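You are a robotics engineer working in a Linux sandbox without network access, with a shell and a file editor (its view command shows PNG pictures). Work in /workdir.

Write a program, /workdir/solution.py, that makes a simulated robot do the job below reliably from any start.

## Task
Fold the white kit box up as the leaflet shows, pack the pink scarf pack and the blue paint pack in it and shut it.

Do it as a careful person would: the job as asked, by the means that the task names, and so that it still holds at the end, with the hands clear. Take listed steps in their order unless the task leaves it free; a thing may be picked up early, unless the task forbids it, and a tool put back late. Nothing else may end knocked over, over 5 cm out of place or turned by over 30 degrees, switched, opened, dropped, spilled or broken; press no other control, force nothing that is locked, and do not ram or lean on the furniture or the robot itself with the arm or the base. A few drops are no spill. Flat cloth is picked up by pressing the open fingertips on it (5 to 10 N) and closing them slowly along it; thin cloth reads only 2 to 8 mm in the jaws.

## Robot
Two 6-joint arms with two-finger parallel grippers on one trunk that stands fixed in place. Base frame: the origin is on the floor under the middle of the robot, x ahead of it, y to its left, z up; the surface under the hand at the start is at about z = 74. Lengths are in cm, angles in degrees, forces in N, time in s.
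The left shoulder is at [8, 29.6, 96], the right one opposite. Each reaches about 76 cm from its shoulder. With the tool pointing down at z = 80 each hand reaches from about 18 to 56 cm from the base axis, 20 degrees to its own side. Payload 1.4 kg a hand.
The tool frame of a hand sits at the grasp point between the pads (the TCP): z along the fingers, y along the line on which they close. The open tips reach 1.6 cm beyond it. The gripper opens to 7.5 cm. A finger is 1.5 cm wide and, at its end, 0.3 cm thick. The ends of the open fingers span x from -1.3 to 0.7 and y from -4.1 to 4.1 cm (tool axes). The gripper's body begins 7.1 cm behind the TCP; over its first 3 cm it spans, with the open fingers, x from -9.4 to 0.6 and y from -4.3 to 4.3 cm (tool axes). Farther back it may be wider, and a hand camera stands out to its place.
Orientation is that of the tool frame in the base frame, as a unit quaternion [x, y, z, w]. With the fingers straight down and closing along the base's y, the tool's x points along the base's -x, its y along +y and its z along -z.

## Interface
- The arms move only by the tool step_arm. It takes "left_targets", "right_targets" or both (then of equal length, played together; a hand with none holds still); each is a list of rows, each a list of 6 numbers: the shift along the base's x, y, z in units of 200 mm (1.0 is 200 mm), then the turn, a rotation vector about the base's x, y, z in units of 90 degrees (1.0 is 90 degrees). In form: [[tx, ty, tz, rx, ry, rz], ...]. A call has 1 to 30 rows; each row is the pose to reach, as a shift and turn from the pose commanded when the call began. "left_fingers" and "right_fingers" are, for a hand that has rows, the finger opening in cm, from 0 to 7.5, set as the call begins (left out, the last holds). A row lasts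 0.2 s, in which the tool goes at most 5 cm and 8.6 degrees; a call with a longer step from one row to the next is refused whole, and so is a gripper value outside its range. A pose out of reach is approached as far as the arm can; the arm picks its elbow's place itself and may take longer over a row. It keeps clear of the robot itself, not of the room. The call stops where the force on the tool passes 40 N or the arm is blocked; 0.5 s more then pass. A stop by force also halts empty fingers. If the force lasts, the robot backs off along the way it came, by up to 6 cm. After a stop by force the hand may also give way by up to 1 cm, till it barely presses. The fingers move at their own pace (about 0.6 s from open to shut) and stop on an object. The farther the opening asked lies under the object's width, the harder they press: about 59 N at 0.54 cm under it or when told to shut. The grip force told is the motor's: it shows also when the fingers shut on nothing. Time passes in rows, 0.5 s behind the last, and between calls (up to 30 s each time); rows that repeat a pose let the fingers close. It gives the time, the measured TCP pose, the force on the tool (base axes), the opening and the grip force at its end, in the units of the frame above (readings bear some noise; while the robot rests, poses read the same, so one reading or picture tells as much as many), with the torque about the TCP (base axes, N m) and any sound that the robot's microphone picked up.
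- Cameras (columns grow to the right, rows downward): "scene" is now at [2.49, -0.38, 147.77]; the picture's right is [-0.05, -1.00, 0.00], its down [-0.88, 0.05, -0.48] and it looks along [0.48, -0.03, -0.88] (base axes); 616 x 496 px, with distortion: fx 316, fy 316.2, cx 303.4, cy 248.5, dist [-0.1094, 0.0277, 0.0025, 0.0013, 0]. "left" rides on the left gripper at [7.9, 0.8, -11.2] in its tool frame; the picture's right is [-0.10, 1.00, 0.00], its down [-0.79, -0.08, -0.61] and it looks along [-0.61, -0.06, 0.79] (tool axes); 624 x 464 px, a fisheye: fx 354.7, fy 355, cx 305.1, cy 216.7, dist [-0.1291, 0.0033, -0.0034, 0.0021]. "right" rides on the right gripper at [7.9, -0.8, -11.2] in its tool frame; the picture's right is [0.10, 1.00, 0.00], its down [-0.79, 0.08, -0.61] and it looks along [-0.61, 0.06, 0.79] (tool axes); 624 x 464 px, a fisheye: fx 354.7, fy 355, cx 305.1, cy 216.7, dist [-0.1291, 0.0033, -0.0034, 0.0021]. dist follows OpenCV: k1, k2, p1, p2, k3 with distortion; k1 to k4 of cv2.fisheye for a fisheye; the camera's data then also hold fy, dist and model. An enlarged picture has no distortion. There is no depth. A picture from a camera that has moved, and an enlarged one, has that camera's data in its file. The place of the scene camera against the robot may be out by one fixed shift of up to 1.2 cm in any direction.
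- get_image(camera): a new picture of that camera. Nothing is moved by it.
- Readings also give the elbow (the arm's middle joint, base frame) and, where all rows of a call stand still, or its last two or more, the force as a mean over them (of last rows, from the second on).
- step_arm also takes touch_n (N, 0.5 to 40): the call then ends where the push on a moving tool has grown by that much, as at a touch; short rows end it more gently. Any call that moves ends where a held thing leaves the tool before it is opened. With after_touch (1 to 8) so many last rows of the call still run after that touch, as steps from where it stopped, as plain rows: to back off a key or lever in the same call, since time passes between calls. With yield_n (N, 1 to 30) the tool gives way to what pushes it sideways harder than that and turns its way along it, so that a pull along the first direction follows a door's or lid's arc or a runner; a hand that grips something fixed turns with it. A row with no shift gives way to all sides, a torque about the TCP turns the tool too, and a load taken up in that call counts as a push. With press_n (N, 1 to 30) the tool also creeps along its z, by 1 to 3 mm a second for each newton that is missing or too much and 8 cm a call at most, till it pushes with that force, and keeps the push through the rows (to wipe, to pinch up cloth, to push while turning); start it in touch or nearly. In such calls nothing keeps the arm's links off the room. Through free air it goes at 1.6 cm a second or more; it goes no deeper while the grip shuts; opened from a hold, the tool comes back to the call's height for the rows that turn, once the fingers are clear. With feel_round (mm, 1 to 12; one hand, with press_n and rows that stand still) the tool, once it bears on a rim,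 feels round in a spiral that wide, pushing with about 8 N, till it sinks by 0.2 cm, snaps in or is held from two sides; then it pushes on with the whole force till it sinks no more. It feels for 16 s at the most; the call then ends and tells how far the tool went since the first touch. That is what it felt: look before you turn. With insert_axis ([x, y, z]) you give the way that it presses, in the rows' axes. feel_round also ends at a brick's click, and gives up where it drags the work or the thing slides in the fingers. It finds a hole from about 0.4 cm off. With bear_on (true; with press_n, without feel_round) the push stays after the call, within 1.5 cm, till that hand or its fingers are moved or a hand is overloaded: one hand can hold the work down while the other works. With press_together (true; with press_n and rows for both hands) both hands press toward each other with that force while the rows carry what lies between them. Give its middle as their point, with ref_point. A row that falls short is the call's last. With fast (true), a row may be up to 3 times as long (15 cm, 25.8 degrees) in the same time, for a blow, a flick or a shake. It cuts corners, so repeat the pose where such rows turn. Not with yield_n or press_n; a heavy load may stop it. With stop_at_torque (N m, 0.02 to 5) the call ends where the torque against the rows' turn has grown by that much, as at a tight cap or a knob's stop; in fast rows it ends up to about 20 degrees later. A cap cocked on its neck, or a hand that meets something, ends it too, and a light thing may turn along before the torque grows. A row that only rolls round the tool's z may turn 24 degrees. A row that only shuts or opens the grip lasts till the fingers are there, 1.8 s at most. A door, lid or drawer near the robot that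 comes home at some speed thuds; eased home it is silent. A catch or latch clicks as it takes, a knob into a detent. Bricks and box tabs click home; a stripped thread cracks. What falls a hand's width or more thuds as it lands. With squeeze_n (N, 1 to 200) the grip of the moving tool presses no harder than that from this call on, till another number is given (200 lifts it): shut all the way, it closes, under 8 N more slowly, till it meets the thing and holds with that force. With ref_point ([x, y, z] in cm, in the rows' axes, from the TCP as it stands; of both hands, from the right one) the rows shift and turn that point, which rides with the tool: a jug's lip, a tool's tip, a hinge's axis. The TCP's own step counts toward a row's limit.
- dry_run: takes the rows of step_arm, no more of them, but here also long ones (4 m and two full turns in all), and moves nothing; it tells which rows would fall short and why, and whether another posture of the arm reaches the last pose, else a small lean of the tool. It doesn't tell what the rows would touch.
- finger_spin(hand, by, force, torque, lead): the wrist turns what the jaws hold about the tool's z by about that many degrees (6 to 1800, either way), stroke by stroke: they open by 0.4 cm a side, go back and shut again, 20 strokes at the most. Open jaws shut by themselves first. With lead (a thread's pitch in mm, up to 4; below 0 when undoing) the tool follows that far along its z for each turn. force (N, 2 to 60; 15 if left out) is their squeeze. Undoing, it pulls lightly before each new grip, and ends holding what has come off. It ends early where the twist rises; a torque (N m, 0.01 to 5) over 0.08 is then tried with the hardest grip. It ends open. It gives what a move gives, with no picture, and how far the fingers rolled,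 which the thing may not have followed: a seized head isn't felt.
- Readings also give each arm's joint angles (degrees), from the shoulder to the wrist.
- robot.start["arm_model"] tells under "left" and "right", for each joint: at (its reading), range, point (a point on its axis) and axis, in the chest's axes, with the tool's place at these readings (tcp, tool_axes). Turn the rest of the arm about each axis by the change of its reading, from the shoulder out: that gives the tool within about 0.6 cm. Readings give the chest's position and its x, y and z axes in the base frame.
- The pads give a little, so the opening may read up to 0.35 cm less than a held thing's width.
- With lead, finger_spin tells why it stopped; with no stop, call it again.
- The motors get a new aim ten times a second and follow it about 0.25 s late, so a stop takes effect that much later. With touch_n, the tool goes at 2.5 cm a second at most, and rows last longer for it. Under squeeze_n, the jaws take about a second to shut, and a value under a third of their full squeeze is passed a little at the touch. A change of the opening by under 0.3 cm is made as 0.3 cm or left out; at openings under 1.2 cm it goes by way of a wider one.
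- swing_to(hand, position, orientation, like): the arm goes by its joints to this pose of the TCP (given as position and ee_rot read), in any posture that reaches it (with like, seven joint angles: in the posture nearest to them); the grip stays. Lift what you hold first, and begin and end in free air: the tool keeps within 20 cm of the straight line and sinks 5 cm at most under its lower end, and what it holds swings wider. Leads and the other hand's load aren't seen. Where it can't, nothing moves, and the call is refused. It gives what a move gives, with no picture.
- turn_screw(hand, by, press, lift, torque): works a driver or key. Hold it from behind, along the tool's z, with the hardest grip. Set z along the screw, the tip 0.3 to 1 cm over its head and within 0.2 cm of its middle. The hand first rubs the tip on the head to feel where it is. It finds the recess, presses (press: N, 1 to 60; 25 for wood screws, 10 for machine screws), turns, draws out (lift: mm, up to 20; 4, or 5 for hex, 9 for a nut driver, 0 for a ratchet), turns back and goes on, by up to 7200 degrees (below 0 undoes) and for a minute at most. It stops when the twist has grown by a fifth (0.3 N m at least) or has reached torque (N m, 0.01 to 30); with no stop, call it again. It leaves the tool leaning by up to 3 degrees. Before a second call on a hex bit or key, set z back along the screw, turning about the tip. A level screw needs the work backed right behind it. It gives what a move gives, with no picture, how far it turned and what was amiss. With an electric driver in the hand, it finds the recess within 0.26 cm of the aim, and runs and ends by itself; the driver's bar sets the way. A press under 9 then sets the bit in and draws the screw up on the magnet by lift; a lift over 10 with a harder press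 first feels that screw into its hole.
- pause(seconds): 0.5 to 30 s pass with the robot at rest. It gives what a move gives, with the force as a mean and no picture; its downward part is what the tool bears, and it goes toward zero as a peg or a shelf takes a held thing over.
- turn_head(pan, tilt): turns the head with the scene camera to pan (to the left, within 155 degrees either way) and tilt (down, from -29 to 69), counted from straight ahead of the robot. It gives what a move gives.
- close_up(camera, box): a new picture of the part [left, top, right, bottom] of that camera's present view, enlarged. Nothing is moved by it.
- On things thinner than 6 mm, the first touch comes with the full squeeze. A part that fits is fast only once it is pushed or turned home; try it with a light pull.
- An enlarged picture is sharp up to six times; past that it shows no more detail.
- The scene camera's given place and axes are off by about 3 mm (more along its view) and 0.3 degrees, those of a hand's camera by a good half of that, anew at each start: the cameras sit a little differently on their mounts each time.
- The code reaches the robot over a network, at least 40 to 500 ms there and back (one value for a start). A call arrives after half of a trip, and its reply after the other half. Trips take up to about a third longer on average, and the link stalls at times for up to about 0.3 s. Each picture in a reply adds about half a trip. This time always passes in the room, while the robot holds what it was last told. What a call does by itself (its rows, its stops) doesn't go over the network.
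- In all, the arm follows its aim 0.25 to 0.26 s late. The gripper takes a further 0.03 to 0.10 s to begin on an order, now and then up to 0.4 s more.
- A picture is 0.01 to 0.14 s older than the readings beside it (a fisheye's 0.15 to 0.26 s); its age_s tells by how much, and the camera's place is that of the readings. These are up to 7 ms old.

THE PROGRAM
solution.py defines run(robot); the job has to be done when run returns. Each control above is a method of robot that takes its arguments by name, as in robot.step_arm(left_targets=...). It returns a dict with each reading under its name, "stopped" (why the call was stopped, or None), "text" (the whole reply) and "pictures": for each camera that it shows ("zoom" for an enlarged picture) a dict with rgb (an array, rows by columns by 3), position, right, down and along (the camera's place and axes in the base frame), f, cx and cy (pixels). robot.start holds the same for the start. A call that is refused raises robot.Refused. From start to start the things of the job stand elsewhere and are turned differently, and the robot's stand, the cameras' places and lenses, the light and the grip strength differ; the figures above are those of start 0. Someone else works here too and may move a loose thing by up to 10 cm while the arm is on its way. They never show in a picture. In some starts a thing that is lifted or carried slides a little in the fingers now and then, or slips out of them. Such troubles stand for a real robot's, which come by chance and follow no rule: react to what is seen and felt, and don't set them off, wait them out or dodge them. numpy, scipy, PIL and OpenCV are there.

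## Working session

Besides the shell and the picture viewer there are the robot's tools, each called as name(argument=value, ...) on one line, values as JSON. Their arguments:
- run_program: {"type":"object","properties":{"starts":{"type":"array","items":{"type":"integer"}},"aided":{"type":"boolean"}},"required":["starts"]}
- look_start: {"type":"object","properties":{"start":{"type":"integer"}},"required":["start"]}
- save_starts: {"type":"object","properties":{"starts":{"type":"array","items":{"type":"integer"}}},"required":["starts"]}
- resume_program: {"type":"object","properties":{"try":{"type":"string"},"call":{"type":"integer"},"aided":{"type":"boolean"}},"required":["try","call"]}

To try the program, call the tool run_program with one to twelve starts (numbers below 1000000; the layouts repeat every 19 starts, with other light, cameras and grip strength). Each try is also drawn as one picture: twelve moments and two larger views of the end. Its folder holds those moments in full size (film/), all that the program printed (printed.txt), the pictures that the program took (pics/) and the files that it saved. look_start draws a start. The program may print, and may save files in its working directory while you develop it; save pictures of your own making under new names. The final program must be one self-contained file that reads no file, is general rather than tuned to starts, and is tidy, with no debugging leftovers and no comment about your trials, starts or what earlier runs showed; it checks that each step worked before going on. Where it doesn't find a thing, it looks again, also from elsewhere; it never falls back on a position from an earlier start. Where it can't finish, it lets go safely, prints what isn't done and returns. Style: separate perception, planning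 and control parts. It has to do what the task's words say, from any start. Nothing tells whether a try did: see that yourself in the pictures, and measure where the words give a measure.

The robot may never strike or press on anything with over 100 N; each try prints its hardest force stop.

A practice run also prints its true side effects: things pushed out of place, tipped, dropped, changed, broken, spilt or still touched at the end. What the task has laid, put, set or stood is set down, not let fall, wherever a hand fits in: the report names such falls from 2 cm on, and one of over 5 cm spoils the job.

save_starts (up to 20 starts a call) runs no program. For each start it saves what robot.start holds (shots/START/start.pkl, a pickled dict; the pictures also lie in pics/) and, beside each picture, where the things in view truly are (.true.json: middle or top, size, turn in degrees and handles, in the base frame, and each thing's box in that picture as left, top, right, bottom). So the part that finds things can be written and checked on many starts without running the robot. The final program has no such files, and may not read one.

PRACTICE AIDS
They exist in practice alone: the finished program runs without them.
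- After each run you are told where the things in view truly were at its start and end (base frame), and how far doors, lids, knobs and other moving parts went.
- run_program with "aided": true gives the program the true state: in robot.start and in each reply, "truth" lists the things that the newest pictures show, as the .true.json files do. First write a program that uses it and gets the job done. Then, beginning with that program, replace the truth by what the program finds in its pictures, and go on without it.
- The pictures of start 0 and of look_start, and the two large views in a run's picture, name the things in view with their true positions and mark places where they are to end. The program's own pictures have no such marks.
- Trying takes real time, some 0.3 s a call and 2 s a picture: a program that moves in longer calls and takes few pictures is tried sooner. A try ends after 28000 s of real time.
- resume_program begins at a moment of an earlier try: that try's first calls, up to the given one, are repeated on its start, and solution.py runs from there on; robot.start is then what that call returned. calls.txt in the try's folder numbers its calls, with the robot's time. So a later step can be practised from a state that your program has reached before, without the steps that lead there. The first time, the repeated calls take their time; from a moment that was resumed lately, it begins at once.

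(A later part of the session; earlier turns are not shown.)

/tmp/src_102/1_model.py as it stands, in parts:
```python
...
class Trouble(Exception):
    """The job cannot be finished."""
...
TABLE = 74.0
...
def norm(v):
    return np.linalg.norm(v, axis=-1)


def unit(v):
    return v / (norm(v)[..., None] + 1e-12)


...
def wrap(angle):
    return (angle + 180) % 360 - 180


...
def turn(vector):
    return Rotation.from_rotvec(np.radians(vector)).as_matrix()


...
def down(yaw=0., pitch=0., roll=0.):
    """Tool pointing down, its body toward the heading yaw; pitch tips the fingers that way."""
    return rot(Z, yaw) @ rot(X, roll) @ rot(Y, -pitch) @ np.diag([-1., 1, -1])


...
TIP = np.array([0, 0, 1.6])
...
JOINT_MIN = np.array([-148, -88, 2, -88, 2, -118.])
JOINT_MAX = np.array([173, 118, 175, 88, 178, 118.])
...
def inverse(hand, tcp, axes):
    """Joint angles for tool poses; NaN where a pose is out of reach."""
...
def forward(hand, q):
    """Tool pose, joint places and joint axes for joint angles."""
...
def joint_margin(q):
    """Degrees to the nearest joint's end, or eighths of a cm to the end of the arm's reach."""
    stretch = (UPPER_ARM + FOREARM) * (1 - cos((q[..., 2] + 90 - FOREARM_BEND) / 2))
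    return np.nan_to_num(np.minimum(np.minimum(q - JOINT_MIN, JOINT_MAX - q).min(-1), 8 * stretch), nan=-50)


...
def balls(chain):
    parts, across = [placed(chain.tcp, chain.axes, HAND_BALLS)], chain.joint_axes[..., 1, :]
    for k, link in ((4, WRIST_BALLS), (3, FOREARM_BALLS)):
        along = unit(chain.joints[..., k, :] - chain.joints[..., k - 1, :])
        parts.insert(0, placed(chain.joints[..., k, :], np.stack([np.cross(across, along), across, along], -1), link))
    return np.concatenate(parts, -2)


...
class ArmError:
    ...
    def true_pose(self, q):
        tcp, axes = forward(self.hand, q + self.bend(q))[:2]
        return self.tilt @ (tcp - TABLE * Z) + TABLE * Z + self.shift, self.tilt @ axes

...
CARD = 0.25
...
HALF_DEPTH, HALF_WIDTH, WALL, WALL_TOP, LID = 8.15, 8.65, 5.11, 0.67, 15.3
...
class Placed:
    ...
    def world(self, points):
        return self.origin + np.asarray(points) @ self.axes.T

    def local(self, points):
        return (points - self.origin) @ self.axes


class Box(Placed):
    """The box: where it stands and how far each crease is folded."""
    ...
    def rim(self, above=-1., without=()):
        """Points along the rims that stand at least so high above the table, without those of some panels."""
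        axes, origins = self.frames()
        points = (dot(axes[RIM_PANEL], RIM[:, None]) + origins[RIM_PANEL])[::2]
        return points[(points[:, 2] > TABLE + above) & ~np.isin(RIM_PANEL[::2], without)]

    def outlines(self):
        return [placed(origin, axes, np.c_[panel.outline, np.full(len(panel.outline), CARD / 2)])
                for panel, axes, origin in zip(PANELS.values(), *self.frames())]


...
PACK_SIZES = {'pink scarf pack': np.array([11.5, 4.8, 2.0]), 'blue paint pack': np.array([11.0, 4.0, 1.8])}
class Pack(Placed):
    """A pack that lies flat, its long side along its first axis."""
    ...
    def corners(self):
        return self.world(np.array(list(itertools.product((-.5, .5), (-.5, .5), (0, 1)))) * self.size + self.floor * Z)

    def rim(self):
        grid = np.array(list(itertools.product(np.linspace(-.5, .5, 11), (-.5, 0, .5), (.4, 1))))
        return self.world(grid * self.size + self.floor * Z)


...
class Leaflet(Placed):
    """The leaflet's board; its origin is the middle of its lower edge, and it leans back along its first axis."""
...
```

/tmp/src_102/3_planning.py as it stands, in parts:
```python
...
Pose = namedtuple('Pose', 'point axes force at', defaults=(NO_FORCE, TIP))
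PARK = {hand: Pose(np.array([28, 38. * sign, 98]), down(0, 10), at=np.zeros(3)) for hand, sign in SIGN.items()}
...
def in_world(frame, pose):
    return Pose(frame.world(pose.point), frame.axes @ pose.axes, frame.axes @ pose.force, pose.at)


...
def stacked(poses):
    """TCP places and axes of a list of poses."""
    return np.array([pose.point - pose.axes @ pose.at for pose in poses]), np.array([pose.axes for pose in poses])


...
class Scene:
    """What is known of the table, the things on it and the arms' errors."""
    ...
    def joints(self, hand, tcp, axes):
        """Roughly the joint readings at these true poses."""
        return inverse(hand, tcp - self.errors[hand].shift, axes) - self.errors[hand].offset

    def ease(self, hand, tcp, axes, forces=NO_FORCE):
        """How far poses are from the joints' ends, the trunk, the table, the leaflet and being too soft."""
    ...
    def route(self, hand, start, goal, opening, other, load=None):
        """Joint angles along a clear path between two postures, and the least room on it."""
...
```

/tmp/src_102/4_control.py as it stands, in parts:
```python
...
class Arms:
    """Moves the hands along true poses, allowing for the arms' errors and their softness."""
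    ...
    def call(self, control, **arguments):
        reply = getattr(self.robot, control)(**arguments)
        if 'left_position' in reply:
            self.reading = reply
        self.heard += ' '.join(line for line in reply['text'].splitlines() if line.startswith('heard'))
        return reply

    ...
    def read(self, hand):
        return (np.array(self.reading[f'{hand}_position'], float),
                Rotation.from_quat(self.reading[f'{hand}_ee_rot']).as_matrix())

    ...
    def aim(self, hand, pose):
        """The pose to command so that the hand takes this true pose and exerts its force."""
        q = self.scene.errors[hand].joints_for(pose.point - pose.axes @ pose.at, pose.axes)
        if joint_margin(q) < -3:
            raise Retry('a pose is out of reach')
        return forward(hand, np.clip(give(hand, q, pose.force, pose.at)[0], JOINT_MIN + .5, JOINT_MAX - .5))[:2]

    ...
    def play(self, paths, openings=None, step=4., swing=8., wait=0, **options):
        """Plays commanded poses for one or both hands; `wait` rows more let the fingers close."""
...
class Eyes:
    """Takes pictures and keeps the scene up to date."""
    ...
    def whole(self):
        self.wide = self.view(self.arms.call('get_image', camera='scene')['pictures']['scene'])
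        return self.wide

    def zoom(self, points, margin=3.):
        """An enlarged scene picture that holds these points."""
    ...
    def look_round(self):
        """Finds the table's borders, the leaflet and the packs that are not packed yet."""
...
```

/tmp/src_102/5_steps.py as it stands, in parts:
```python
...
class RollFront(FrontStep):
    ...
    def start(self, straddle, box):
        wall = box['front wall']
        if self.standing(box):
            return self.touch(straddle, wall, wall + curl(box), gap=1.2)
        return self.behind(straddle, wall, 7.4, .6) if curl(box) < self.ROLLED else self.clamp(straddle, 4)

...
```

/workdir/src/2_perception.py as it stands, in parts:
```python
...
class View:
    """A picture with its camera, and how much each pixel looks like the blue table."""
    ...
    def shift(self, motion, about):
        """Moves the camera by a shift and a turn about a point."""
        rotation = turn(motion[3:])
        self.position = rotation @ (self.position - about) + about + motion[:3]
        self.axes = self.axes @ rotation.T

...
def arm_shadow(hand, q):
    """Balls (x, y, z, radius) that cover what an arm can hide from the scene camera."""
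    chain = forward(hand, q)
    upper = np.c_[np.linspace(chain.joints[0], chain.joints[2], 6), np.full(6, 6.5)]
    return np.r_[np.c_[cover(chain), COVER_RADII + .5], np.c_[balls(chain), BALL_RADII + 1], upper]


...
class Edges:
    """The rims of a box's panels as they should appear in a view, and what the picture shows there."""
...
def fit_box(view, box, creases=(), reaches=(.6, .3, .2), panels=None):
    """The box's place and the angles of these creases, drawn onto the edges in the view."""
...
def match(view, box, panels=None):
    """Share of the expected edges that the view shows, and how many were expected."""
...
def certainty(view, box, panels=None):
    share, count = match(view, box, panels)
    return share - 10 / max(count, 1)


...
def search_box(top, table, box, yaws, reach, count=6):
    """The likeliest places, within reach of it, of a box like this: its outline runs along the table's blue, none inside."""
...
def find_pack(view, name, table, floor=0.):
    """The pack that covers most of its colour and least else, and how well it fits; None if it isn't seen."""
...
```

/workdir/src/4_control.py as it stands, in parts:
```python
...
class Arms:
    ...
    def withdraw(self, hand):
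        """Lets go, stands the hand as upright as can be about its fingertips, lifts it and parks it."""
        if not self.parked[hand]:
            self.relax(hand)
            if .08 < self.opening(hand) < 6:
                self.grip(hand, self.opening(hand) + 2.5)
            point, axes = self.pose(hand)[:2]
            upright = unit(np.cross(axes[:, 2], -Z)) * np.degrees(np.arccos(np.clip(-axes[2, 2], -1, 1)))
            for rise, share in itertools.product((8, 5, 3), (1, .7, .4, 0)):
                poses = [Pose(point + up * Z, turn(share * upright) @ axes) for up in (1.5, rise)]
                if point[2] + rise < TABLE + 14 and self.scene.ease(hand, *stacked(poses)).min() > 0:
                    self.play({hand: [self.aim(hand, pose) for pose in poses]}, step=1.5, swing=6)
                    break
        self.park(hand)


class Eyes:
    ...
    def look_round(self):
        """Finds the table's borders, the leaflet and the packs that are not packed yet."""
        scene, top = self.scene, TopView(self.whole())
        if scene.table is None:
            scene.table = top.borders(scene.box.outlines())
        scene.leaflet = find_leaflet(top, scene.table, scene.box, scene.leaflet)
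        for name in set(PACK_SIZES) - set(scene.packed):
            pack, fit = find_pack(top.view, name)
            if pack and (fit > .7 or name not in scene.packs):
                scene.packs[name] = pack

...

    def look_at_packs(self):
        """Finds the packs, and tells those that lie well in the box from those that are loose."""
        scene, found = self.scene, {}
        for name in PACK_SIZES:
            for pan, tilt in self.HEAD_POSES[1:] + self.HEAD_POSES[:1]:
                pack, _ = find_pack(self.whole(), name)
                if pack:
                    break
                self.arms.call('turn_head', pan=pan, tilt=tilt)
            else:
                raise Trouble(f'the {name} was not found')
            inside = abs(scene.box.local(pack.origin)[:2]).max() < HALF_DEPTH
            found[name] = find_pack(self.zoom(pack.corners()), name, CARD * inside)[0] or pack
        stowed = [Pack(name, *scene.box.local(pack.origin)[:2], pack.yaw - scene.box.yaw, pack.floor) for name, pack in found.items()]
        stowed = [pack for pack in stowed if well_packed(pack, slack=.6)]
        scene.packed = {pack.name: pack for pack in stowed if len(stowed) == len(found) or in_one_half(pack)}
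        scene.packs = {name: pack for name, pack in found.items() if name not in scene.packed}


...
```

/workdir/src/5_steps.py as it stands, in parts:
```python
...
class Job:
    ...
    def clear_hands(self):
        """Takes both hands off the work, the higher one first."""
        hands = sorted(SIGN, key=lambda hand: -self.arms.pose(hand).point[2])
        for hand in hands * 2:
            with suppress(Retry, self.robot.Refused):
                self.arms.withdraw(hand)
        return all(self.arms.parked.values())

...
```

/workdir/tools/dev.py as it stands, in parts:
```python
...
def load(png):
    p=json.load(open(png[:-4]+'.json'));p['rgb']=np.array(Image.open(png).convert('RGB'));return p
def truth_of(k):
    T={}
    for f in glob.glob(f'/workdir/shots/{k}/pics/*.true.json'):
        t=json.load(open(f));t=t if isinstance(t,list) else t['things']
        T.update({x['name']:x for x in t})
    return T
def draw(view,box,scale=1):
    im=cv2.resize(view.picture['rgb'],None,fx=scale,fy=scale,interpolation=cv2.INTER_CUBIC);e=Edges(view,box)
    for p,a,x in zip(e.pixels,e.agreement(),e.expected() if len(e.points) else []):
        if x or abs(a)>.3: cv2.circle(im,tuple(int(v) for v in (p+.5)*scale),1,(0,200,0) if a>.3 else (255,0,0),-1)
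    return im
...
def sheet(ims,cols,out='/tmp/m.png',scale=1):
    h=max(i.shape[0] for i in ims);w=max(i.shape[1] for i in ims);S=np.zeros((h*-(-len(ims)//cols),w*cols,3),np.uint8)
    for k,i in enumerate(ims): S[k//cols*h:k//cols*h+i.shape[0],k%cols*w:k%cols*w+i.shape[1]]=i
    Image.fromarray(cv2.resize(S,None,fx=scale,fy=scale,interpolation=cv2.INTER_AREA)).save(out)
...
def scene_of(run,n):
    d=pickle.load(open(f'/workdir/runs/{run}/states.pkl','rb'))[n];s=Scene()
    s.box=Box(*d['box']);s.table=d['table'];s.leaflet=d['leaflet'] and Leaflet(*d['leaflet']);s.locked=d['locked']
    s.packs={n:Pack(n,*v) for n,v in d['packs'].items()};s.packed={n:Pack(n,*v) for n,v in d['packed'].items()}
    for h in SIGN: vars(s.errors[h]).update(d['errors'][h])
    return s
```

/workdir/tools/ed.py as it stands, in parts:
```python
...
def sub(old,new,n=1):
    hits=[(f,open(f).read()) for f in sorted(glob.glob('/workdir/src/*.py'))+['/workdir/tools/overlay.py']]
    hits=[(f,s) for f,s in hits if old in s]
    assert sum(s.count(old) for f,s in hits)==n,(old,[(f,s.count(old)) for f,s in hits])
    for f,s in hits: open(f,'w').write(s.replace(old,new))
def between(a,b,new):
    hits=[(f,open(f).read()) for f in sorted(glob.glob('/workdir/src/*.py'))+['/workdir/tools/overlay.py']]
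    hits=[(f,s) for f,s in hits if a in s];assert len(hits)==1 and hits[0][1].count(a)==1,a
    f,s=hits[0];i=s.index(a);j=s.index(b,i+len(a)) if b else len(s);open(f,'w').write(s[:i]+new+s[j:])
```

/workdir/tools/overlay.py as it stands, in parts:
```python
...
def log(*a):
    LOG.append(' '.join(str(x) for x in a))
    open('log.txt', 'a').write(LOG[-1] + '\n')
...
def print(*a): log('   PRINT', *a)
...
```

View /tmp/m.png

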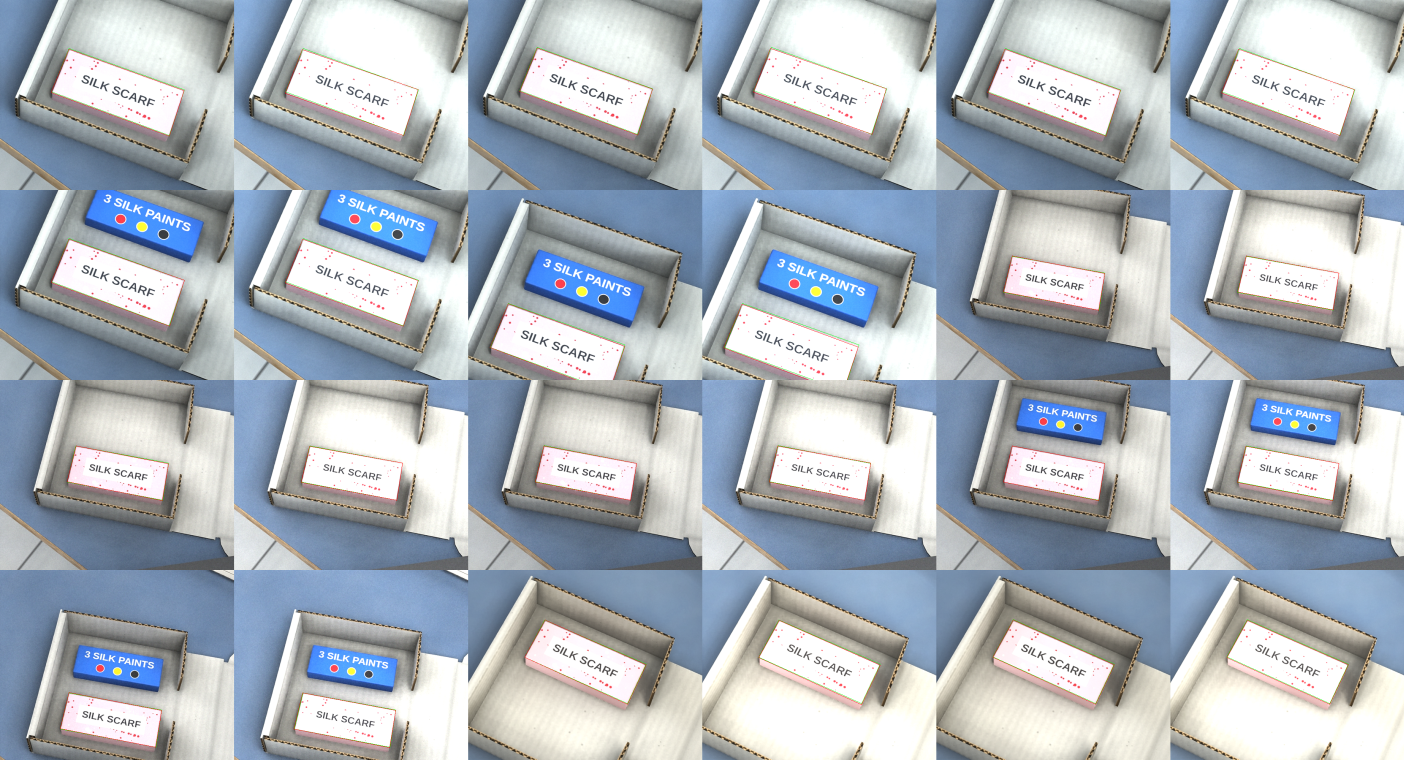

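```bash
cd /workdir && cat > /tmp/e.py <<'E'
exec(open('/workdir/tools/ed.py').read())
sub('''            pack, fit = find_pack(top.view, name)
            if pack and (fit > .7 or name not in scene.packs):''','''            pack, fit = find_pack(top.view, name, scene.table)
            if fit > (.6 if name in scene.packs else .2):''')
between('    def look_at_packs(self):','        stowed = [Pack(','''    def seek_pack(self, name):
        """A pack, sought on the table and in the box, if need be with the head turned."""
        box, table = self.scene.box, self.scene.table
        for pan, tilt in self.HEAD_POSES[1:] + self.HEAD_POSES[:1]:
            sightings = [find_pack(self.whole(), name, table)]
            if sightings[0][1] < .6:
                sightings.append(find_pack(self.zoom(box.outlines()[0]), name, table, CARD))
            rough = max(sightings, key=lambda sighting: sighting[1])[0]
            if rough:
                inside = abs(box.local(rough.origin)[:2]).max() < HALF_DEPTH
                pack, fit = find_pack(self.zoom(rough.corners()), name, table, CARD * inside)
                if fit > .3:
                    return pack
            self.arms.call('turn_head', pan=pan, tilt=tilt)
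        raise Trouble(f'the {name} was not found')

    def look_at_packs(self):
        """Finds the packs, and tells those that lie well in the box from those that are loose."""
        scene, found = self.scene, {name: self.seek_pack(name) for name in PACK_SIZES}
''')
E
python3 /tmp/e.py; grep -n "def outlines" -A6 src/1_model.py; cat > /tmp/a.py <<'E'
exec(open('/workdir/tools/dev.py').read())
s=scene_of('103_start50',558);p=load('runs/103_start50/pics/599_right.png');p0=load('shots/50/pics/000_right.png');st=pickle.load(open('shots/50/start.pkl','rb'))
A0=Rotation.from_quat(st['right_ee_rot']).as_matrix();C=lambda p:np.array([p['right'],p['down'],p['along']]).T
R=A0.T@C(p0);t=A0.T@(np.array(p0['position'])-st['right_position'])
A=C(p)@R.T;tcp=np.array(p['position'])-A@t;h='right';q=inverse(h,tcp,A);print(tcp,q,joint_margin(q))
for dz in (0,-.3,-.6):
  q=inverse(h,tcp+dz*Z,A);tt,ax=s.errors[h].true_pose(q);point=tt+ax@TIP
  upright = unit(np.cross(ax[:, 2], -Z)) * np.degrees(np.arccos(np.clip(-ax[2, 2], -1, 1)))
  print(q,joint_margin(q),[s.ease(h,*stacked([Pose(point + up * Z, turn(share * upright) @ ax) for up in (1.5, rise)])).min().round() for rise, share in itertools.product((8, 5, 3), (1, .7, .4, 0))])
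  goal=s.joints(h,PARK[h].point-PARK[h].axes@TIP,PARK[h].axes);o=balls(forward('left',s.joints('left',PARK['left'].point-PARK['left'].axes@TIP,PARK['left'].axes)))
  print(s.route(h,np.clip(q,JOINT_MIN,JOINT_MAX),goal,7.4,o)[1])
E
python3 /tmp/a.py
```

```text
406:    def outlines(self):
407-        return [placed(origin, axes, np.c_[panel.outline, np.full(len(panel.outline), CARD / 2)])
408-                for panel, axes, origin in zip(PANELS.values(), *self.frames())]
409-
410-
411-def curl(box):
412-    """How far the inner wall is turned against the front wall."""
[41.42  5.67 83.47] [ 47.34  63.73  39.57  71.56  84.97 -49.57] 10.425222521421935
[ 47.34  63.73  39.57  71.56  84.97 -49.57] 10.425222521421935 [np.float64(-50.0), np.float64(-50.0), np.float64(-50.0), np.float64(-50.0), np.float64(-50.0), np.float64(-5.0), np.float64(-4.0), np.float64(2.0), np.float64(-3.0), np.float64(-3.0), np.float64(3.0), np.float64(7.0)]
4.35878820467685
[ 47.34  63.73  40.26  70.88  84.97 -49.57] 10.985823263921954 [np.float64(-50.0), np.float64(-50.0), np.float64(-50.0), np.float64(-6.0), np.float64(-50.0), np.float64(-4.0), np.float64(-4.0), np.float64(3.0), np.float64(-3.0), np.float64(0.0), np.float64(3.0), np.float64(7.0)]
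4.514117459077957
[ 47.34  63.74  40.91  70.21  84.97 -49.57] 11.53285319355306 [np.float64(-50.0), np.float64(-50.0), np.float64(-50.0), np.float64(-6.0), np.float64(-50.0), np.float64(-4.0), np.float64(-3.0), np.float64(3.0), np.float64(-3.0), np.float64(1.0), np.float64(4.0), np.float64(8.0)]
4.662402220964498
```

```bash
cd /workdir && cat > /tmp/e.py <<'E'
exec(open('/workdir/tools/ed.py').read())
sub('''                if point[2] + rise < TABLE + 14 and self.scene.ease(hand, *stacked(poses)).min() > 0:
                    self.play({hand: [self.aim(hand, pose) for pose in poses]}, step=1.5, swing=6)
                    break
''','''                if point[2] + rise < TABLE + 14 and self.scene.ease(hand, *stacked(poses)).min() > 0:
                    with suppress(Retry):
                        self.play({hand: [self.aim(hand, pose) for pose in poses]}, step=1.5, swing=6)
                        break
''')
sub("for hand in hands * 2:","for hand in hands * 3:")
E
python3 /tmp/e.py; grep -n "def joints_for" -A14 src/1_model.py; python3 - <<'E'
import re
s=open('/workdir/runs/103_start50/log.txt').read().splitlines()
print([l[:60] for l in s if ' > ' in l][-9:])
E
python3 tools/build.py dev resume=103_start50:497; python3 -c "
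import pickle;print(sorted(pickle.load(open('/workdir/runs/103_start50/states.pkl','rb')))[-10:])"
```

```text
286:    def joints_for(self, tcp, axes):
287-        q = inverse(self.hand, (tcp - self.shift - TABLE * Z) @ self.tilt + TABLE * Z, self.tilt.T @ axes)
288-        return q - self.bend(q)
289-
290-
291-# -------------------------------------------------------------------------------------- things
292-
293-CARD = 0.25
294-CREASE = 28                # N cm that it takes to bend a long crease
295-HALF_DEPTH, HALF_WIDTH, WALL, WALL_TOP, LID = 8.15, 8.65, 5.11, 0.67, 15.3
296-
297-Panel = namedtuple('Panel', 'parent hinge away outline')
298-
299-
300-def mirrored(half):
['[437] 594s > raise the front wall left e20 c8 flip=1 pitch=1', '[458] 625s > roll the front wall over left e18 c4 flip=1 pit', "[483] 658s > press the front wall's tabs home right e20 c0  ", '[497] 672s > pack the pink scarf pack right e22 c1 grasp=[0,', '[510] 684s > pack the pink scarf pack right e24 c5 grasp=[0,', '[522] 696s > pack the pink scarf pack right e16 c3 grasp=[0,', '[534] 707s > pack the pink scarf pack right e27 c9 grasp=[0,', '[546] 719s > pack the pink scarf pack right e9 c-1 grasp=[0,', '[558] 730s > pack the pink scarf pack right e13 c8 grasp=[0,']
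[437, 458, 483, 497, 510, 522, 534, 546, 558, 566]
```

resume_program(try="103_start50", call=497, aided=true)

```text
start 50: the program ran to its end; ended at 1461 s after 309 calls; force stops 1, the hardest at 40 N; side effects: none; picture: runs/107_start50/film.png
truly, at the start (base frame, cm): white kit box middle [34.9, -14.7, 74.1], turned 145.0 degrees; pink scarf pack middle [44.5, 11.6, 75.0], turned -174.0 degrees; white kit box inside top [34.8, -14.8, 74.3], turned 145.0 degrees; blue paint pack middle [68.9, 2.8, 74.9], turned -53.0 degrees; white kit box back wall middle [28.7, -23.4, 74.1], turned to -0.0 degrees (shut 90.0, open 0.0); white kit box right back ear middle [19.6, -16.9, 74.1], turned to 0.0 degrees (shut 90.0, open 0.0); white kit box right side middle [25.8, -8.2, 74.1], turned to 0.0 degrees (shut 90.0, open 0.0); white kit box left back ear middle [37.9, -29.8, 74.1], turned to 0.0 degrees (shut 90.0, open 0.0); white kit box lid middle [22.8, -31.7, 74.1], turned to 0.0 degrees (shut 90.0, open 0.0); white kit box left side middle [44.1, -21.1, 74.1], turned to 0.0 degrees (shut 90.0, open 0.0); white kit box front wall middle [41.1, -5.9, 74.1], turned to -0.0 degrees (shut 90.0, open 0.0); white kit box right lid wing middle [14.3, -26.1, 74.1], turned to 0.0 degrees (shut 90.0, open 0.0); white kit box right front ear middle [32.0, 0.6, 74.1], turned to -0.0 degrees (shut 90.0, open 0.0); white kit box wall top middle [42.8, -3.5, 74.1], turned to -0.0 degrees (shut 90.0, open 0.0); white kit box left lid wing middle [30.9, -37.9, 74.1], turned to 0.0 degrees (shut 90.0, open 0.0); white kit box left front ear middle [50.3, -12.3, 74.1], turned to -0.0 degrees (shut 90.0, open 0.0)
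truly, at the end (base frame, cm): white kit box middle [42.3, -10.6, 74.1], turned 149.0 degrees; white kit box inside top [42.2, -10.8, 74.3], turned 149.0 degrees; blue paint pack middle [39.0, -8.8, 75.2], turned -119.0 degrees; white kit box back wall middle [38.0, -17.7, 76.7], turned to 87.6 degrees (shut 90.0, open 0.0); white kit box left back ear middle [43.2, -20.4, 76.7], turned to 89.5 degrees (shut 90.0, open 0.0); white kit box right back ear middle [33.3, -14.3, 76.7], turned to 89.4 degrees (shut 90.0, open 0.0); kit box leaflet middle [58.4, -31.4, 87.3], turned -129.0 degrees; white kit box lid middle [42.0, -11.3, 79.1], turned to 93.3 degrees (shut 90.0, open 0.0); white kit box left lid wing middle [49.1, -15.2, 77.2], turned to 91.7 degrees (shut 90.0, open 0.0); white kit box left side middle [49.7, -15.2, 76.7], turned to 90.0 degrees (shut 90.0, open 0.0); white kit box right lid wing middle [35.2, -6.8, 77.2], turned to 92.1 degrees (shut 90.0, open 0.0); white kit box right side middle [34.9, -6.1, 76.7], turned to 89.7 degrees (shut 90.0, open 0.0); white kit box wall top middle [46.4, -3.9, 79.2], turned to 92.6 degrees (shut 90.0, open 0.0); white kit box lid flap middle [46.0, -4.7, 76.9], turned to 86.4 degrees (shut 90.0, open 0.0); white kit box inner wall middle [46.2, -4.3, 76.7], turned to 86.6 degrees (shut 90.0, open 0.0); white kit box front wall middle [46.6, -3.7, 76.7], turned to 89.5 degrees (shut 90.0, open 0.0)
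truly, parts that move: white kit box back wall turns from 90 (shut) to 0 (open) degrees: -0 at the start, -10.6 to 90.5 on the way, 87.6 at the end; white kit box right back ear turns from 90 (shut) to 0 (open) degrees: 0 at the start, -28 to 149 on the way, 89.4 at the end; white kit box right side turns from 90 (shut) to 0 (open) degrees: 0 at the start, 0 to 146.9 on the way, 89.7 at the end; white kit box left back ear turns from 90 (shut) to 0 (open) degrees: 0 at the start, -25 to 149.2 on the way, 89.5 at the end; white kit box lid turns from 90 (shut) to 0 (open) degrees: 0 at the start, -3 to 94.6 on the way, 93.3 at the end; white kit box left side turns from 90 (shut) to 0 (open) degrees: 0 at the start, 0 to 145.2 on the way, 90 at the end; white kit box front wall turns from 90 (shut) to 0 (open) degrees: -0 at the start, -6 to 90.5 on the way, 89.5 at the end; white kit box right lid wing turns from 90 (shut) to 0 (open) degrees: 0 at the start, 0 to 155.4 on the way, 92.1 at the end
{'flip': 1, 'pitch': 20, 'v': 4} e9 c16
[765] 853s    =: at (46.9 -8.7 37.3) err (-0.4 0.5 0.3) BW=18/19
[766] 857s > slide the box right e29 c2 to=(42.0 -10.0 55.3) grip=(-4.0 8.7 2.9) w=3.5 
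[776] 868s    =: at (42.2 -9.9 55.0) err (-0.3 0.5 -0.0) WT=73/86 IW=104/94
[777] 870s > shut the lid right e22 c0 flip=1 pitch=0 v=0 | {'flip': 1, 'pitch': 10, 'v': 4} e19 c9
   [793] STOP stopped in row 4 (left hand): the held thing left the tool; the comman
[806] 918s    =: at (42.0 -10.2 58.7) err (-0.3 0.4 -0.3) WT=73/93 IW=104/87 BW=86/88 L=92/93 F=88/86
   PRINT The box is folded, packed and shut.
```

```bash
cd /workdir && cat > /tmp/a.py <<'E'
exec(open('/workdir/tools/dev.py').read())
class R:
    def __init__(s,k):
        s.start=pickle.load(open(f'shots/{k}/start.pkl','rb')); s.start.setdefault('text','')
    def get_image(s,camera): return s.start
t0=time.time();out=[]
for k in map(int,sys.argv[1:]):
    T=truth_of(k); sc=Scene(); a=Arms(R(k),sc); e=Eyes(a)
    b=e.search_box(Box(0,0,0),range(-180,180,4),np.inf); t=T['white kit box']
    if not b: print(k,'no box');continue
    err=(np.hypot(b.x-t['centre'][0],b.y-t['centre'][1]),wrap(b.yaw+90-t['yaw'])); c=certainty(e.wide,b,None)
    sc.box=b; e.look_round(); L=sc.leaflet; tl=T.get('kit box leaflet')
    le=L and tl and (L.local(np.array(tl['centre']))[:2].round(1),round(wrap(L.yaw-tl['yaw'])))
    print(k,k%19,'%.1f %.1f c%.2f'%(*err,c),'leaf',le if L else None,len(sc.packs),flush=True)
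E
(OMP_NUM_THREADS=1 python3 /tmp/a.py $(seq 100 129) > /tmp/o1 2>&1 &  OMP_NUM_THREADS=1 python3 /tmp/a.py 50 $(seq 130 158) > /tmp/o2 2>&1; wait); cat /tmp/o1 /tmp/o2 | sed 's/array//;s/leaf//' | sort -k2,2n | paste - - | column -t -s$'\t'
```

```text
bash: column: command not found
```

```bash
cat /tmp/o1 /tmp/o2 | sed 's/array//;s/leaf//;s/[][(),]//g;s/  */ /g' | sort -k2,2n | paste - - -
```

```text
114 0 0.2 0.2 c0.92 None 2	133 0 0.3 0.5 c0.93 10. 0.3 92 2	152 0 0.9 0.2 c0.93 10.4 0.1 90 2
115 1 0.8 -0.6 c0.93 10.1 -0.6 89 2	134 1 0.9 -0.4 c0.93 9.1 0.3 88 2	153 1 0.3 -0.2 c0.93 10. -0.3 90 2
116 2 0.4 0.3 c0.92 9.6 0.1 91 2	135 2 0.5 0.3 c0.90 9.9 -0.6 91 2	154 2 0.5 0.1 c0.90 9.8 0.2 91 2
117 3 0.1 0.6 c0.95 10.1 9.6 90 2	136 3 0.6 0.8 c0.94 10.3 -1.8 90 2	155 3 0.4 0.4 c0.93 None 2
118 4 1.0 0.7 c0.92 7.9 9.9 86 2	137 4 0.4 0.7 c0.94 9.1 7.9 89 2	156 4 0.7 0.5 c0.91 None 2
100 5 0.3 -0.1 c0.92 None 2	119 5 0.5 -0.2 c0.92 9.9 -3.4 91 2	138 5 0.7 0.7 c0.92 None 2
157 5 0.3 -0.1 c0.93 10.4 5.7 92 2	101 6 1.3 0.1 c0.94 None 2	120 6 0.1 0.0 c0.93 None 2
139 6 0.2 0.2 c0.92 None 2	158 6 0.3 -0.0 c0.94 10.5 -0.3 91 2	102 7 0.5 0.1 c0.93 9.8 0.9 90 2
121 7 0.4 0.5 c0.92 None 2	140 7 0.5 0.8 c0.90 None 2	103 8 0.5 -0.6 c0.92 None 2
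122 8 0.2 -0.2 c0.92 None 2	141 8 0.1 0.3 c0.93 None 2	104 9 0.5 0.3 c0.93 10.1 3.1 88 2
123 9 0.3 0.2 c0.91 10.1 0.1 92 2	142 9 1.2 -0.0 c0.93 10.2 1.1 90 2	105 10 1.0 -0.1 c0.94 11.9 -1.8 94 2
124 10 0.4 -0.1 c0.94 10.5 0. 90 2	143 10 1.1 0.1 c0.94 11.9 -1.4 94 2	106 11 0.8 -0.3 c0.95 10. 0.5 88 2
125 11 0.6 0.2 c0.93 9.3 -0.3 89 2	144 11 1.3 -0.7 c0.93 11.2 -1.3 88 2	107 12 0.8 -0.4 c0.92 None 2
126 12 0.5 -0.3 c0.92 None 2	145 12 0.2 0.1 c0.93 None 2	50 12 0.7 -0.1 c0.92 None 2
108 13 0.2 0.8 c0.96 9.7 -0.2 90 2	127 13 0.2 0.5 c0.96 9.7 0.2 90 2	146 13 0.3 0.5 c0.93 None 2
109 14 0.1 0.2 c0.85 None 2	128 14 0.3 0.3 c0.90 None 2	147 14 0.6 0.4 c0.89 None 2
110 15 0.7 -0.1 c0.92 None 2	129 15 0.9 -0.3 c0.92 None 2	148 15 0.4 0.2 c0.93 10.6 -0.4 89 2
111 16 0.4 0.3 c0.94 10. -0.7 88 2	130 16 0.4 0.5 c0.96 9.5 -0.3 88 2	149 16 0.4 0.3 c0.94 9.8 -0.4 89 1
112 17 0.7 -0.1 c0.94 None 2	131 17 1.5 0.1 c0.94 None 2	150 17 0.5 0.7 c0.94 10. -0.8 90 2
113 18 1.1 0.1 c0.95 9.5 -0.6 88 2	132 18 0.4 0.6 c0.94 10.7 -0.4 90 2	151 18 0.8 0.3 c0.95 11. 0.2 90 1
```

```bash
cd /workdir && cat > /tmp/a.py <<'E'
exec(open('/workdir/tools/dev.py').read())
for r in sorted(glob.glob('runs/098*')+glob.glob('runs/103*')):
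    if not os.path.exists(r+'/states.pkl'): continue
    S=pickle.load(open(r+'/states.pkl','rb')); E=[]
    for n,d in S.items():
        t=d['true'].get('kit box leaflet')
        if d['leaflet'] is None: E.append((99,99,99))
        elif t:
            L=Leaflet(*d['leaflet']); E.append((*(L.local(np.array(t['centre']))[:2]-[10,0]),wrap(L.yaw-t['yaw'])-90))
    E=np.array(E); print(r[5:],len(E),len(E) and E[0].round(1),len(E) and abs(E).max(0).round(1))
E
python3 /tmp/a.py; sed -n '/^def find_leaflet/,/^def pack_colours/p' src/2_perception.py; sed -n '/^class Leaflet/,$p' src/1_model.py
```

```text
098_start32 42 [ 0.5  0.1 -1.2] [0.5 0.1 1.2]
098_start33 47 [1.1 0.  0. ] [1.1 0.  0. ]
098_start34 46 [ 0.1 -0.2 -0.1] [0.1 0.2 0.1]
098_start35 45 [-0.3 -1.1 -0.9] [0.3 1.1 0.9]
098_start36 41 [-0.   0.5  0. ] [0.  0.5 0. ]
098_start37 45 [ 0.3  0.4 -1.7] [0.3 0.4 1.7]
098_start42 43 [ 0.7 -0.7 -0.5] [0.7 0.7 0.5]
098_start45 33 [ 0.3  0.  -1.7] [0.3 0.  1.7]
103_start38 43 [-0.3 -0.2  0.5] [0.3 0.2 0.5]
103_start39 41 [ 0.2 -0.7 -0.7] [0.2 0.7 0.7]
103_start40 50 [-0.6  0.5  1. ] [0.6 0.6 1. ]
103_start41 46 [0.7 0.4 0.1] [0.7 0.4 0.1]
103_start44 44 [0.2 0.4 1. ] [0.2 0.4 1. ]
103_start49 47 [ 0.5 -0.  -0.2] [0.5 0.  0.2]
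103_start50 33 [ 0.3 -0.4 -0.5] [0.3 0.4 0.5]
103_start64 44 [ 0.2 -1.  -0.4] [0.2 1.  0.4]
def find_leaflet(top, table, box, before):
    """The leaflet, by the lower and side edges of its board against the table; as before, unless it is seen better elsewhere."""
    board = Leaflet(0, 0, 0)
    known = np.float32(top.seen & ~top.mask(box.outlines()))
    across, up = np.linspace(-20, 20, 21), np.linspace(.04, .6, 8)
    inner = np.r_[board.face(across, .04), board.face(-20.2, up), board.face(20.2, up)]
    outer = np.r_[board.face(across, 0) - X, board.face(-22, up), board.face(22, up)]

    def score(poses):
        turned = rot(Z, poses[:, 2])
        origins = np.c_[poses[:, :2], np.full(len(poses), TABLE)]
        values = []
        for points in (inner, outer):
            cells = top.cells(placed(origins, turned, points)) / 16
            values.append((sample(known, cells), sample(top.table, cells)))
        (seen, bare), (seen_beside, table) = values
        return (seen * seen_beside * table * (1 - bare) - bare).sum(1)

    poses, least = np.mgrid[20:76, -56:57, -90:91:4].reshape(3, -1).T.astype(float), 7
    if before:
        old = np.array([[before.x, before.y, before.yaw]])
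        poses, least = poses[norm((poses - old) * [1, 1, .3]) < 14], max(least, score(old)[0] + 5)
    feet = placed(np.c_[poses[:, :2], 0 * poses[:, 0]], rot(Z, poses[:, 2]), np.array([[0, 21, 0], [0, -21, 0], [15, 0, 0]]))
    poses = poses[outside(table, feet).max(1) < 1]
    ahead = top.cells(np.c_[poses[:, :2] + 2 * heading(poses[:, 2])[:, :2], np.full(len(poses), TABLE)]) / 16
    poses = poses[sample(top.table, ahead) < .5]
    if not len(poses):
        return before
    best = poses[np.concatenate([score(part) for part in np.array_split(poses, 20)]).argmax()]
    poses = best + np.array(list(itertools.product(np.arange(-1.5, 1.6, .25), np.arange(-1.5, 1.6, .25), range(-4, 5))))
    scores = score(poses)
    return Leaflet(*poses[scores > scores.max() - .2].mean(0)) if scores.max() > least else before


def pack_colours(view, name):
class Leaflet(Placed):
    """The leaflet's board; its origin is the middle of its lower edge, and it leans back along its first axis."""
    WIDTH, DEPTH, HEIGHT = 42., 13.6, 26.5

    def face(self, across, up):
        """Points of the board, by their place across it and their share of its height."""
        across, up = np.broadcast_arrays(across, up)
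        return np.stack([up * self.DEPTH, across, up * self.HEIGHT], -1)

    def outline(self):
        return self.world(self.face(np.array([-.5, .5, .5, -.5]) * self.WIDTH, np.array([0, 0, 1, 1])))

    def gap(self, points):
        back, across, up = np.moveaxis(self.local(points), -1, 0)
        front = (up * self.DEPTH - back * self.HEIGHT) / np.hypot(self.DEPTH, self.HEIGHT)
        return np.maximum.reduce([front, abs(across) - self.WIDTH / 2, up - self.HEIGHT])
```

```bash
cd /workdir && for s in 41 44; do grep -n "has been moved" -B8 -A6 runs/103_start$s/log.txt | cut -c1-190; done
```

```text
13-      [78] r (3.0 7.2 -0.0)(2.9 10.5 3.4) F (-4 1 18) box (0.6 -0.6 0.1) -0 RS=7
14-      [79] r (3.0 7.3 0.3)(3.0 10.3 3.5) F (-3 2 4) box (0.6 -0.6 0.1) -0 
15-      [80] r (2.8 7.6 0.5)(2.9 12.5 6.0) F (1 0 -0) box (0.6 -0.6 0.1) -0 
16-      [81] r (2.7 6.2 6.8)(2.7 13.6 6.8) F (-6 -2 -1) box (0.6 -0.6 0.1) -0 
17-      [82] r (-18.9 -19.7 22.2)(-15.5 -13.1 22.2) F (-0 2 -1) box (0.6 -0.6 0.1) -0 
18-[85] 112s    =: at (36.0 -15.4 27.3) err (-0.9 0.4 0.3) RS=7/7
19-[86] 113s > lift the right side right e16 c3 flip=1 pitch=0 at=(3.0 8.7) 
20-      [87] r (3.1 7.0 7.0)(3.1 14.4 7.0) F (6 2 -0) box (0.6 -0.8 0.1) -0 
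21:   PRINT lift the right side: the box has been moved; looking again
22-      [90] r (3.1 7.0 7.0)(3.1 14.4 7.0) F (-1 -0 -1) box (0.6 -0.8 0.1) -0 
23-      [91] r (2.9 7.0 11.6)(2.9 14.4 11.6) F (-6 -0 -2) box (0.6 -0.8 0.1) -0 
24-      [92] r (-19.1 -19.4 22.4)(-15.7 -12.9 22.4) F (4 -2 2) box (0.6 -0.8 0.1) -0 
25-[95] 123s    =: at (36.0 -15.4 27.3) err (-0.9 0.4 0.3)
26-[96] 125s > lift the right side right e16 c9 flip=1 pitch=0 at=(3.0 8.7) 
27-      [97] r (2.9 7.0 7.1)(2.9 14.4 7.1) F (-7 -1 -0) box (0.6 -0.8 0.1) -0 
13-      [83] r (2.9 7.0 -0.1)(2.8 10.1 3.0) F (-4 1 16) box (0.7 0.4 0.1) -0 RS=10
14-      [84] r (3.2 6.7 0.2)(3.1 9.7 3.3) F (-4 2 5) box (0.7 0.4 0.1) -0 
15-      [85] r (2.7 7.2 0.5)(2.7 12.1 6.1) F (4 -3 -3) box (0.7 0.4 0.1) -0 
16-      [86] r (3.0 6.1 7.1)(3.0 13.5 7.1) F (-4 -1 0) box (0.7 0.4 0.1) -0 
17-      [87] r (-10.3 -18.7 22.4)(-7.6 -11.8 22.3) F (1 0 -1) box (0.7 0.4 0.1) -0 
18-[90] 124s    =: at (31.6 -20.1 21.1) err (-0.5 -0.4 0.1) RS=9/10
19-[91] 125s > lift the right side right e18 c3 flip=1 pitch=0 at=(3.0 8.7) 
20-      [92] r (3.1 6.9 7.0)(3.1 14.3 7.0) F (-7 -2 0) box (0.7 0.2 0.1) -0 
21:   PRINT lift the right side: the box has been moved; looking again
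22-      [94] r (3.2 6.9 7.0)(3.2 14.3 7.0) F (-1 -0 -0) box (0.7 0.2 0.1) -0 
23-      [95] r (3.1 6.9 11.6)(3.1 14.3 11.7) F (-1 1 -1) box (0.7 0.2 0.1) -0 
24-      [96] r (-10.9 -19.1 22.5)(-8.3 -12.2 22.5) F (-0 2 -0) box (0.7 0.2 0.1) -0 
25-[99] 133s    =: at (31.6 -20.1 21.1) err (-0.5 -0.4 0.1)
26-[100] 135s > lift the right side right e9 c0 flip=1 pitch=0 at=(0.0 8.7) 
27-      [101] r (-0.1 7.2 6.9)(-0.1 14.6 6.9) F (-1 -1 2) box (0.7 0.2 0.1) -0 
```

```bash
cd /workdir && sed -n '85,90p' runs/103_start41/calls.txt; ls runs/103_start41/pics | grep png | awk -F_ '$1>=120 && $1<=140' | tr '\n' ' '; sed -n '90,95p' runs/103_start44/calls.txt;  ls runs/103_start44/pics | grep png | awk -F_ '$1>=120 && $1<=145' | tr '\n' ' '; sed -n '/^class Edges/,/^def front_states/p' src/2_perception.py
```

```text
85 131.4 s close_up
86 131.9 s get_image
87 135.2 s step_arm
88 135.3 s close_up
89 135.4 s get_image
90 136.3 s step_arm
129_zoom.png 130_scene.png 131_zoom.png 132_scene.png 134_zoom.png 90 142.2 s close_up
91 142.8 s get_image
92 145.7 s step_arm
93 145.9 s close_up
94 146.9 s step_arm
95 148.4 s step_arm
120_scene.png 122_zoom.png 137_zoom.png 138_scene.png 139_zoom.png 140_scene.png 142_zoom.png class Edges:
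    """The rims of a box's panels as they should appear in a view, and what the picture shows there."""

    def __init__(self, view, box, panels=None):
        self.view = view
        axes, origins = box.frames()
        chosen = np.flatnonzero(np.isin(RIM_PANEL, panels)) if panels else np.arange(len(RIM))
        points = dot(axes[RIM_PANEL[chosen]], RIM[chosen, None]) + origins[RIM_PANEL[chosen]]
        seen = view.sees(points, 8) & ~self.hidden(points, axes, origins)
        chosen, self.points = chosen[seen], points[seen]
        self.panel = RIM_PANEL[chosen]
        outward, normal = dot(axes[self.panel], RIM_OUTWARD[chosen, None]), axes[self.panel, :, 2]
        ray = unit(self.points - view.position)
        across = np.cross(np.cross(normal, outward), ray)
        self.weight = norm(across)
        self.across = unit(across) * np.where(dot(across, outward) < 0, -1, 1)[:, None]
        self.pixels = view.project(self.points)
        step = (view.project(self.points + .05 * self.across) - self.pixels) / .05
        self.scale, self.direction = norm(step), unit(step)
        self.half = CARD / 2 * abs(dot(normal, self.across)) * self.scale
        self.facing = dot(outward, ray) < 0
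        self.cut = RIM_CUT[chosen]
        self.core = self.facing & self.cut & (self.half > .6)
        self.broad = dot(outward, self.across) > .15

    def hidden(self, points, axes, origins):
        hidden = np.zeros(len(points), bool)
        for planes, frame, origin in zip(PLANES, axes, origins):
            eye, ends = ((p - origin) @ frame - CARD / 2 * Z for p in (self.view.position, points))
            behind = np.flatnonzero(ends[:, 2] * np.sign(eye[2]) < -.15)
            ends = ends[behind]
            hidden[behind] |= outside(planes, ends + (eye - ends) * (ends[:, 2] / (ends[:, 2] - eye[2]))[:, None]) < .15
        return hidden

    def probe(self, image, offsets, further):
        return sample(image, self.pixels[:, None] + (offsets + further[:, None])[..., None] * self.direction[:, None])

    def strength(self, offsets):
        """How clearly each rim shows at these offsets (pixels): as card against table, or by its brown core."""
        light, table, half = self.view.light, self.view.table, self.half
        face = np.where(self.facing, -half, half)
        step = self.probe(light, offsets, face - 1.3) - self.probe(light, offsets, face + 1.3)
        step = np.where(self.facing[:, None], (step + self.probe(light, offsets, half - 1.3)
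                                               - self.probe(light, offsets, half + 1.3)), step)
        outline = step * self.probe(table, offsets, half + 3.5) * (1 - self.probe(table, offsets, face - 2.5))
        brown = self.view.brown
        beside = np.maximum(self.probe(brown, offsets, -half - 2.5), self.probe(brown, offsets, half + 2.5))
        core = self.probe(brown, offsets, 0 * half) - np.maximum(beside, -.01)
        return np.where(self.core[:, None], np.maximum(core / .04, np.tanh(outline / .3) * .65), outline / .3)

    def expected(self):
        return self.core | (self.probe(self.view.table, np.zeros(1), self.half + 3.5)[:, 0] > .5)

    def agreement(self, slack=.08):
        """For each rim point, from -1 (the picture contradicts it) to 1 (it is seen)."""
        if not len(self.points):
            return np.zeros(0)
        found = np.clip(self.strength(np.outer(self.scale, np.linspace(-slack, slack, 5))).max(1), 0, 1)
        bare = self.probe(self.view.table, np.zeros(1), -self.half - 2.5 - slack * self.scale)[:, 0] * self.broad
        return self.weight * (found - np.maximum(.5 * self.expected(), bare) * (1 - found))

    def measure(self, reach):
        """Offsets (cm) of the rims that are found within reach, and which these are."""
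        offsets = np.linspace(-reach, reach, 25)
        strength = self.strength(np.outer(self.scale, offsets)) if len(self.points) else np.zeros((0, 25))
        best = (strength * (1 - .3 * (offsets / reach) ** 2)).argmax(1)
        found = (strength.max(1) > .5) & (best > 0) & (best < 24)
        peak = np.maximum(strength - .7 * strength[np.arange(len(best)), best, None], 0)
        peak *= abs(offsets - offsets[best, None]) < np.maximum(2 / self.scale[:, None], reach / 10)
        return (peak @ offsets / (peak.sum(1) + 1e-9))[found], found

    def motion_rows(self, about):
        """How each rim moves across itself for a shift (cm) and a turn (degrees) about a point."""
        return np.c_[self.across, np.radians(np.cross(self.points - about, self.across))]

    def crease_row(self, box, name):
        axes, origins = (part[NAMES.index(name)] for part in box.frames())
        hinge = axes @ np.r_[PANELS[name].hinge, CARD / 2] + origins
        row = self.motion_rows(hinge)[:, 3:] @ (axes @ heading(PANELS[name].away - 90))
        return row * np.isin(self.panel, carried_by(name))


def robust_step(rows, offsets, spread, reach, done):
    """Least-squares change that meets the offsets, held back by a prior on the change made so far."""
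    change, prior = np.zeros(rows.shape[1]), np.diag(1 / np.square(spread))
    for width in reach * np.array([1, .5, .3, .3]):
        weights = 1 / (1 + ((offsets - rows @ change) / width) ** 2) ** 2 / .15 ** 2
        information = rows.T @ (rows * weights[:, None]) + prior
        change = np.linalg.solve(information, rows.T @ (weights * offsets) - prior @ done)
    return change, information


def fit_box(view, box, creases=(), reaches=(.6, .3, .2), panels=None):
    """The box's place and the angles of these creases, drawn onto the edges in the view."""
    spread, done = np.r_[2, 2, 5, [4] * len(creases)], np.zeros(3 + len(creases))
    for reach in reaches:
        edges = Edges(view, box, panels)
        offsets, found = edges.measure(reach)
        rows = np.column_stack([edges.motion_rows(box.origin)[:, [0, 1, 5]]] + [edges.crease_row(box, n) for n in creases])
        change, _ = robust_step(rows[found], offsets, spread, reach, done)
        done += change
        box = box.at(box.x + change[0], box.y + change[1], box.yaw + change[2])
        box = box.folded({name: box[name] + step for name, step in zip(creases, change[3:])})
    return box


def fit_camera(view, box, about, spread, reaches):
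    """Moves the view's camera till the box's edges match; returns that motion and how well it is known."""
    done, information = np.zeros(6), None
    for reach in reaches:
        edges = Edges(view, box)
        offsets, found = edges.measure(reach)
        change, information = robust_step(-edges.motion_rows(about + done[:3])[found], offsets, spread, reach, done)
        view.shift(change, about + done[:3])
        done = np.r_[done[:3] + change[:3], turn_vector(turn(change[3:]) @ turn(done[3:]))]
    return done, information


def fit_scene_camera(view, box, done, reach):
    """Moves the scene camera and the blank together, till the blank has its true size and shape."""
    edges = Edges(view, box)
    offsets, found = edges.measure(reach)
    rows = np.c_[-edges.motion_rows(view.position), edges.motion_rows(box.origin)[:, [0, 1, 5]]]
    change, _ = robust_step(rows[found], offsets, [.01, .01, .8, .15, .15, .01, 9, 9, 9], reach, np.r_[done, 0, 0, 0])
    view.shift(change[:6], view.position)
    return change[:6], box.at(box.x + change[6], box.y + change[7], box.yaw + change[8])


def match(view, box, panels=None):
    """Share of the expected edges that the view shows, and how many were expected."""
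    edges = Edges(view, box, panels)
    if not len(edges.points):
        return 0., 0
    agreement = edges.agreement(.15)
    telling = edges.expected() | (abs(agreement) > .3)
    return agreement[telling].sum() / (edges.weight[telling].sum() + 1e-9), int(telling.sum())


def certainty(view, box, panels=None):
    share, count = match(view, box, panels)
    return share - 10 / max(count, 1)


def angles_of(name):
    return [{name: angle} for angle in range(-40 if name.endswith('ear') else 0, 125, 2)]


def front_angles(walls, curls):
    """Sets of angles of the front wall's three creases; the upper one takes most of the curl."""
    tops = [(both, min(.9 * both, .2 * both + 38)) for both in curls]
    return [{'front wall': wall, 'wall top': top, 'inner wall': both - top} for wall in walls for both, top in tops]


def front_states():
```

```bash
cd /workdir && cat > /tmp/a.py <<'E'
exec(open('/workdir/tools/dev.py').read())
s=scene_of('103_start44',91);d=pickle.load(open('runs/103_start44/states.pkl','rb'))[91];b=s.box
pose=in_world(b,Pose(np.array([3.1,10.6,7.]),down(0,0)))
ims=[]
for flip in (0,180):
    pose=in_world(b,Pose(np.array([3.1,10.6,7.]),down(flip,0)))
    q=s.joints('right',pose.point-pose.axes@TIP,pose.axes)
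    if joint_margin(q)<0: continue
    v=View(load('runs/103_start44/pics/142_zoom.png'),arm_shadow('right',q),d['white']['scene']);v.shift(d['correction'],v.position)
    f=fit_box(v,b,reaches=(.5,.3));seen=Edges(v,b).points
    print(match(v,b),match(v,f),norm(f.rim()-b.rim()).mean(),norm(f.world(b.local(seen))-seen).mean());ims.append(draw(v,b))
sheet(ims,2)
E
python3 /tmp/a.py
```

```text
(np.float64(-0.8108409203659137), 57) (np.float64(-0.7569794372641985), 62) 0.22457406183358253 0.21984585761427236
```

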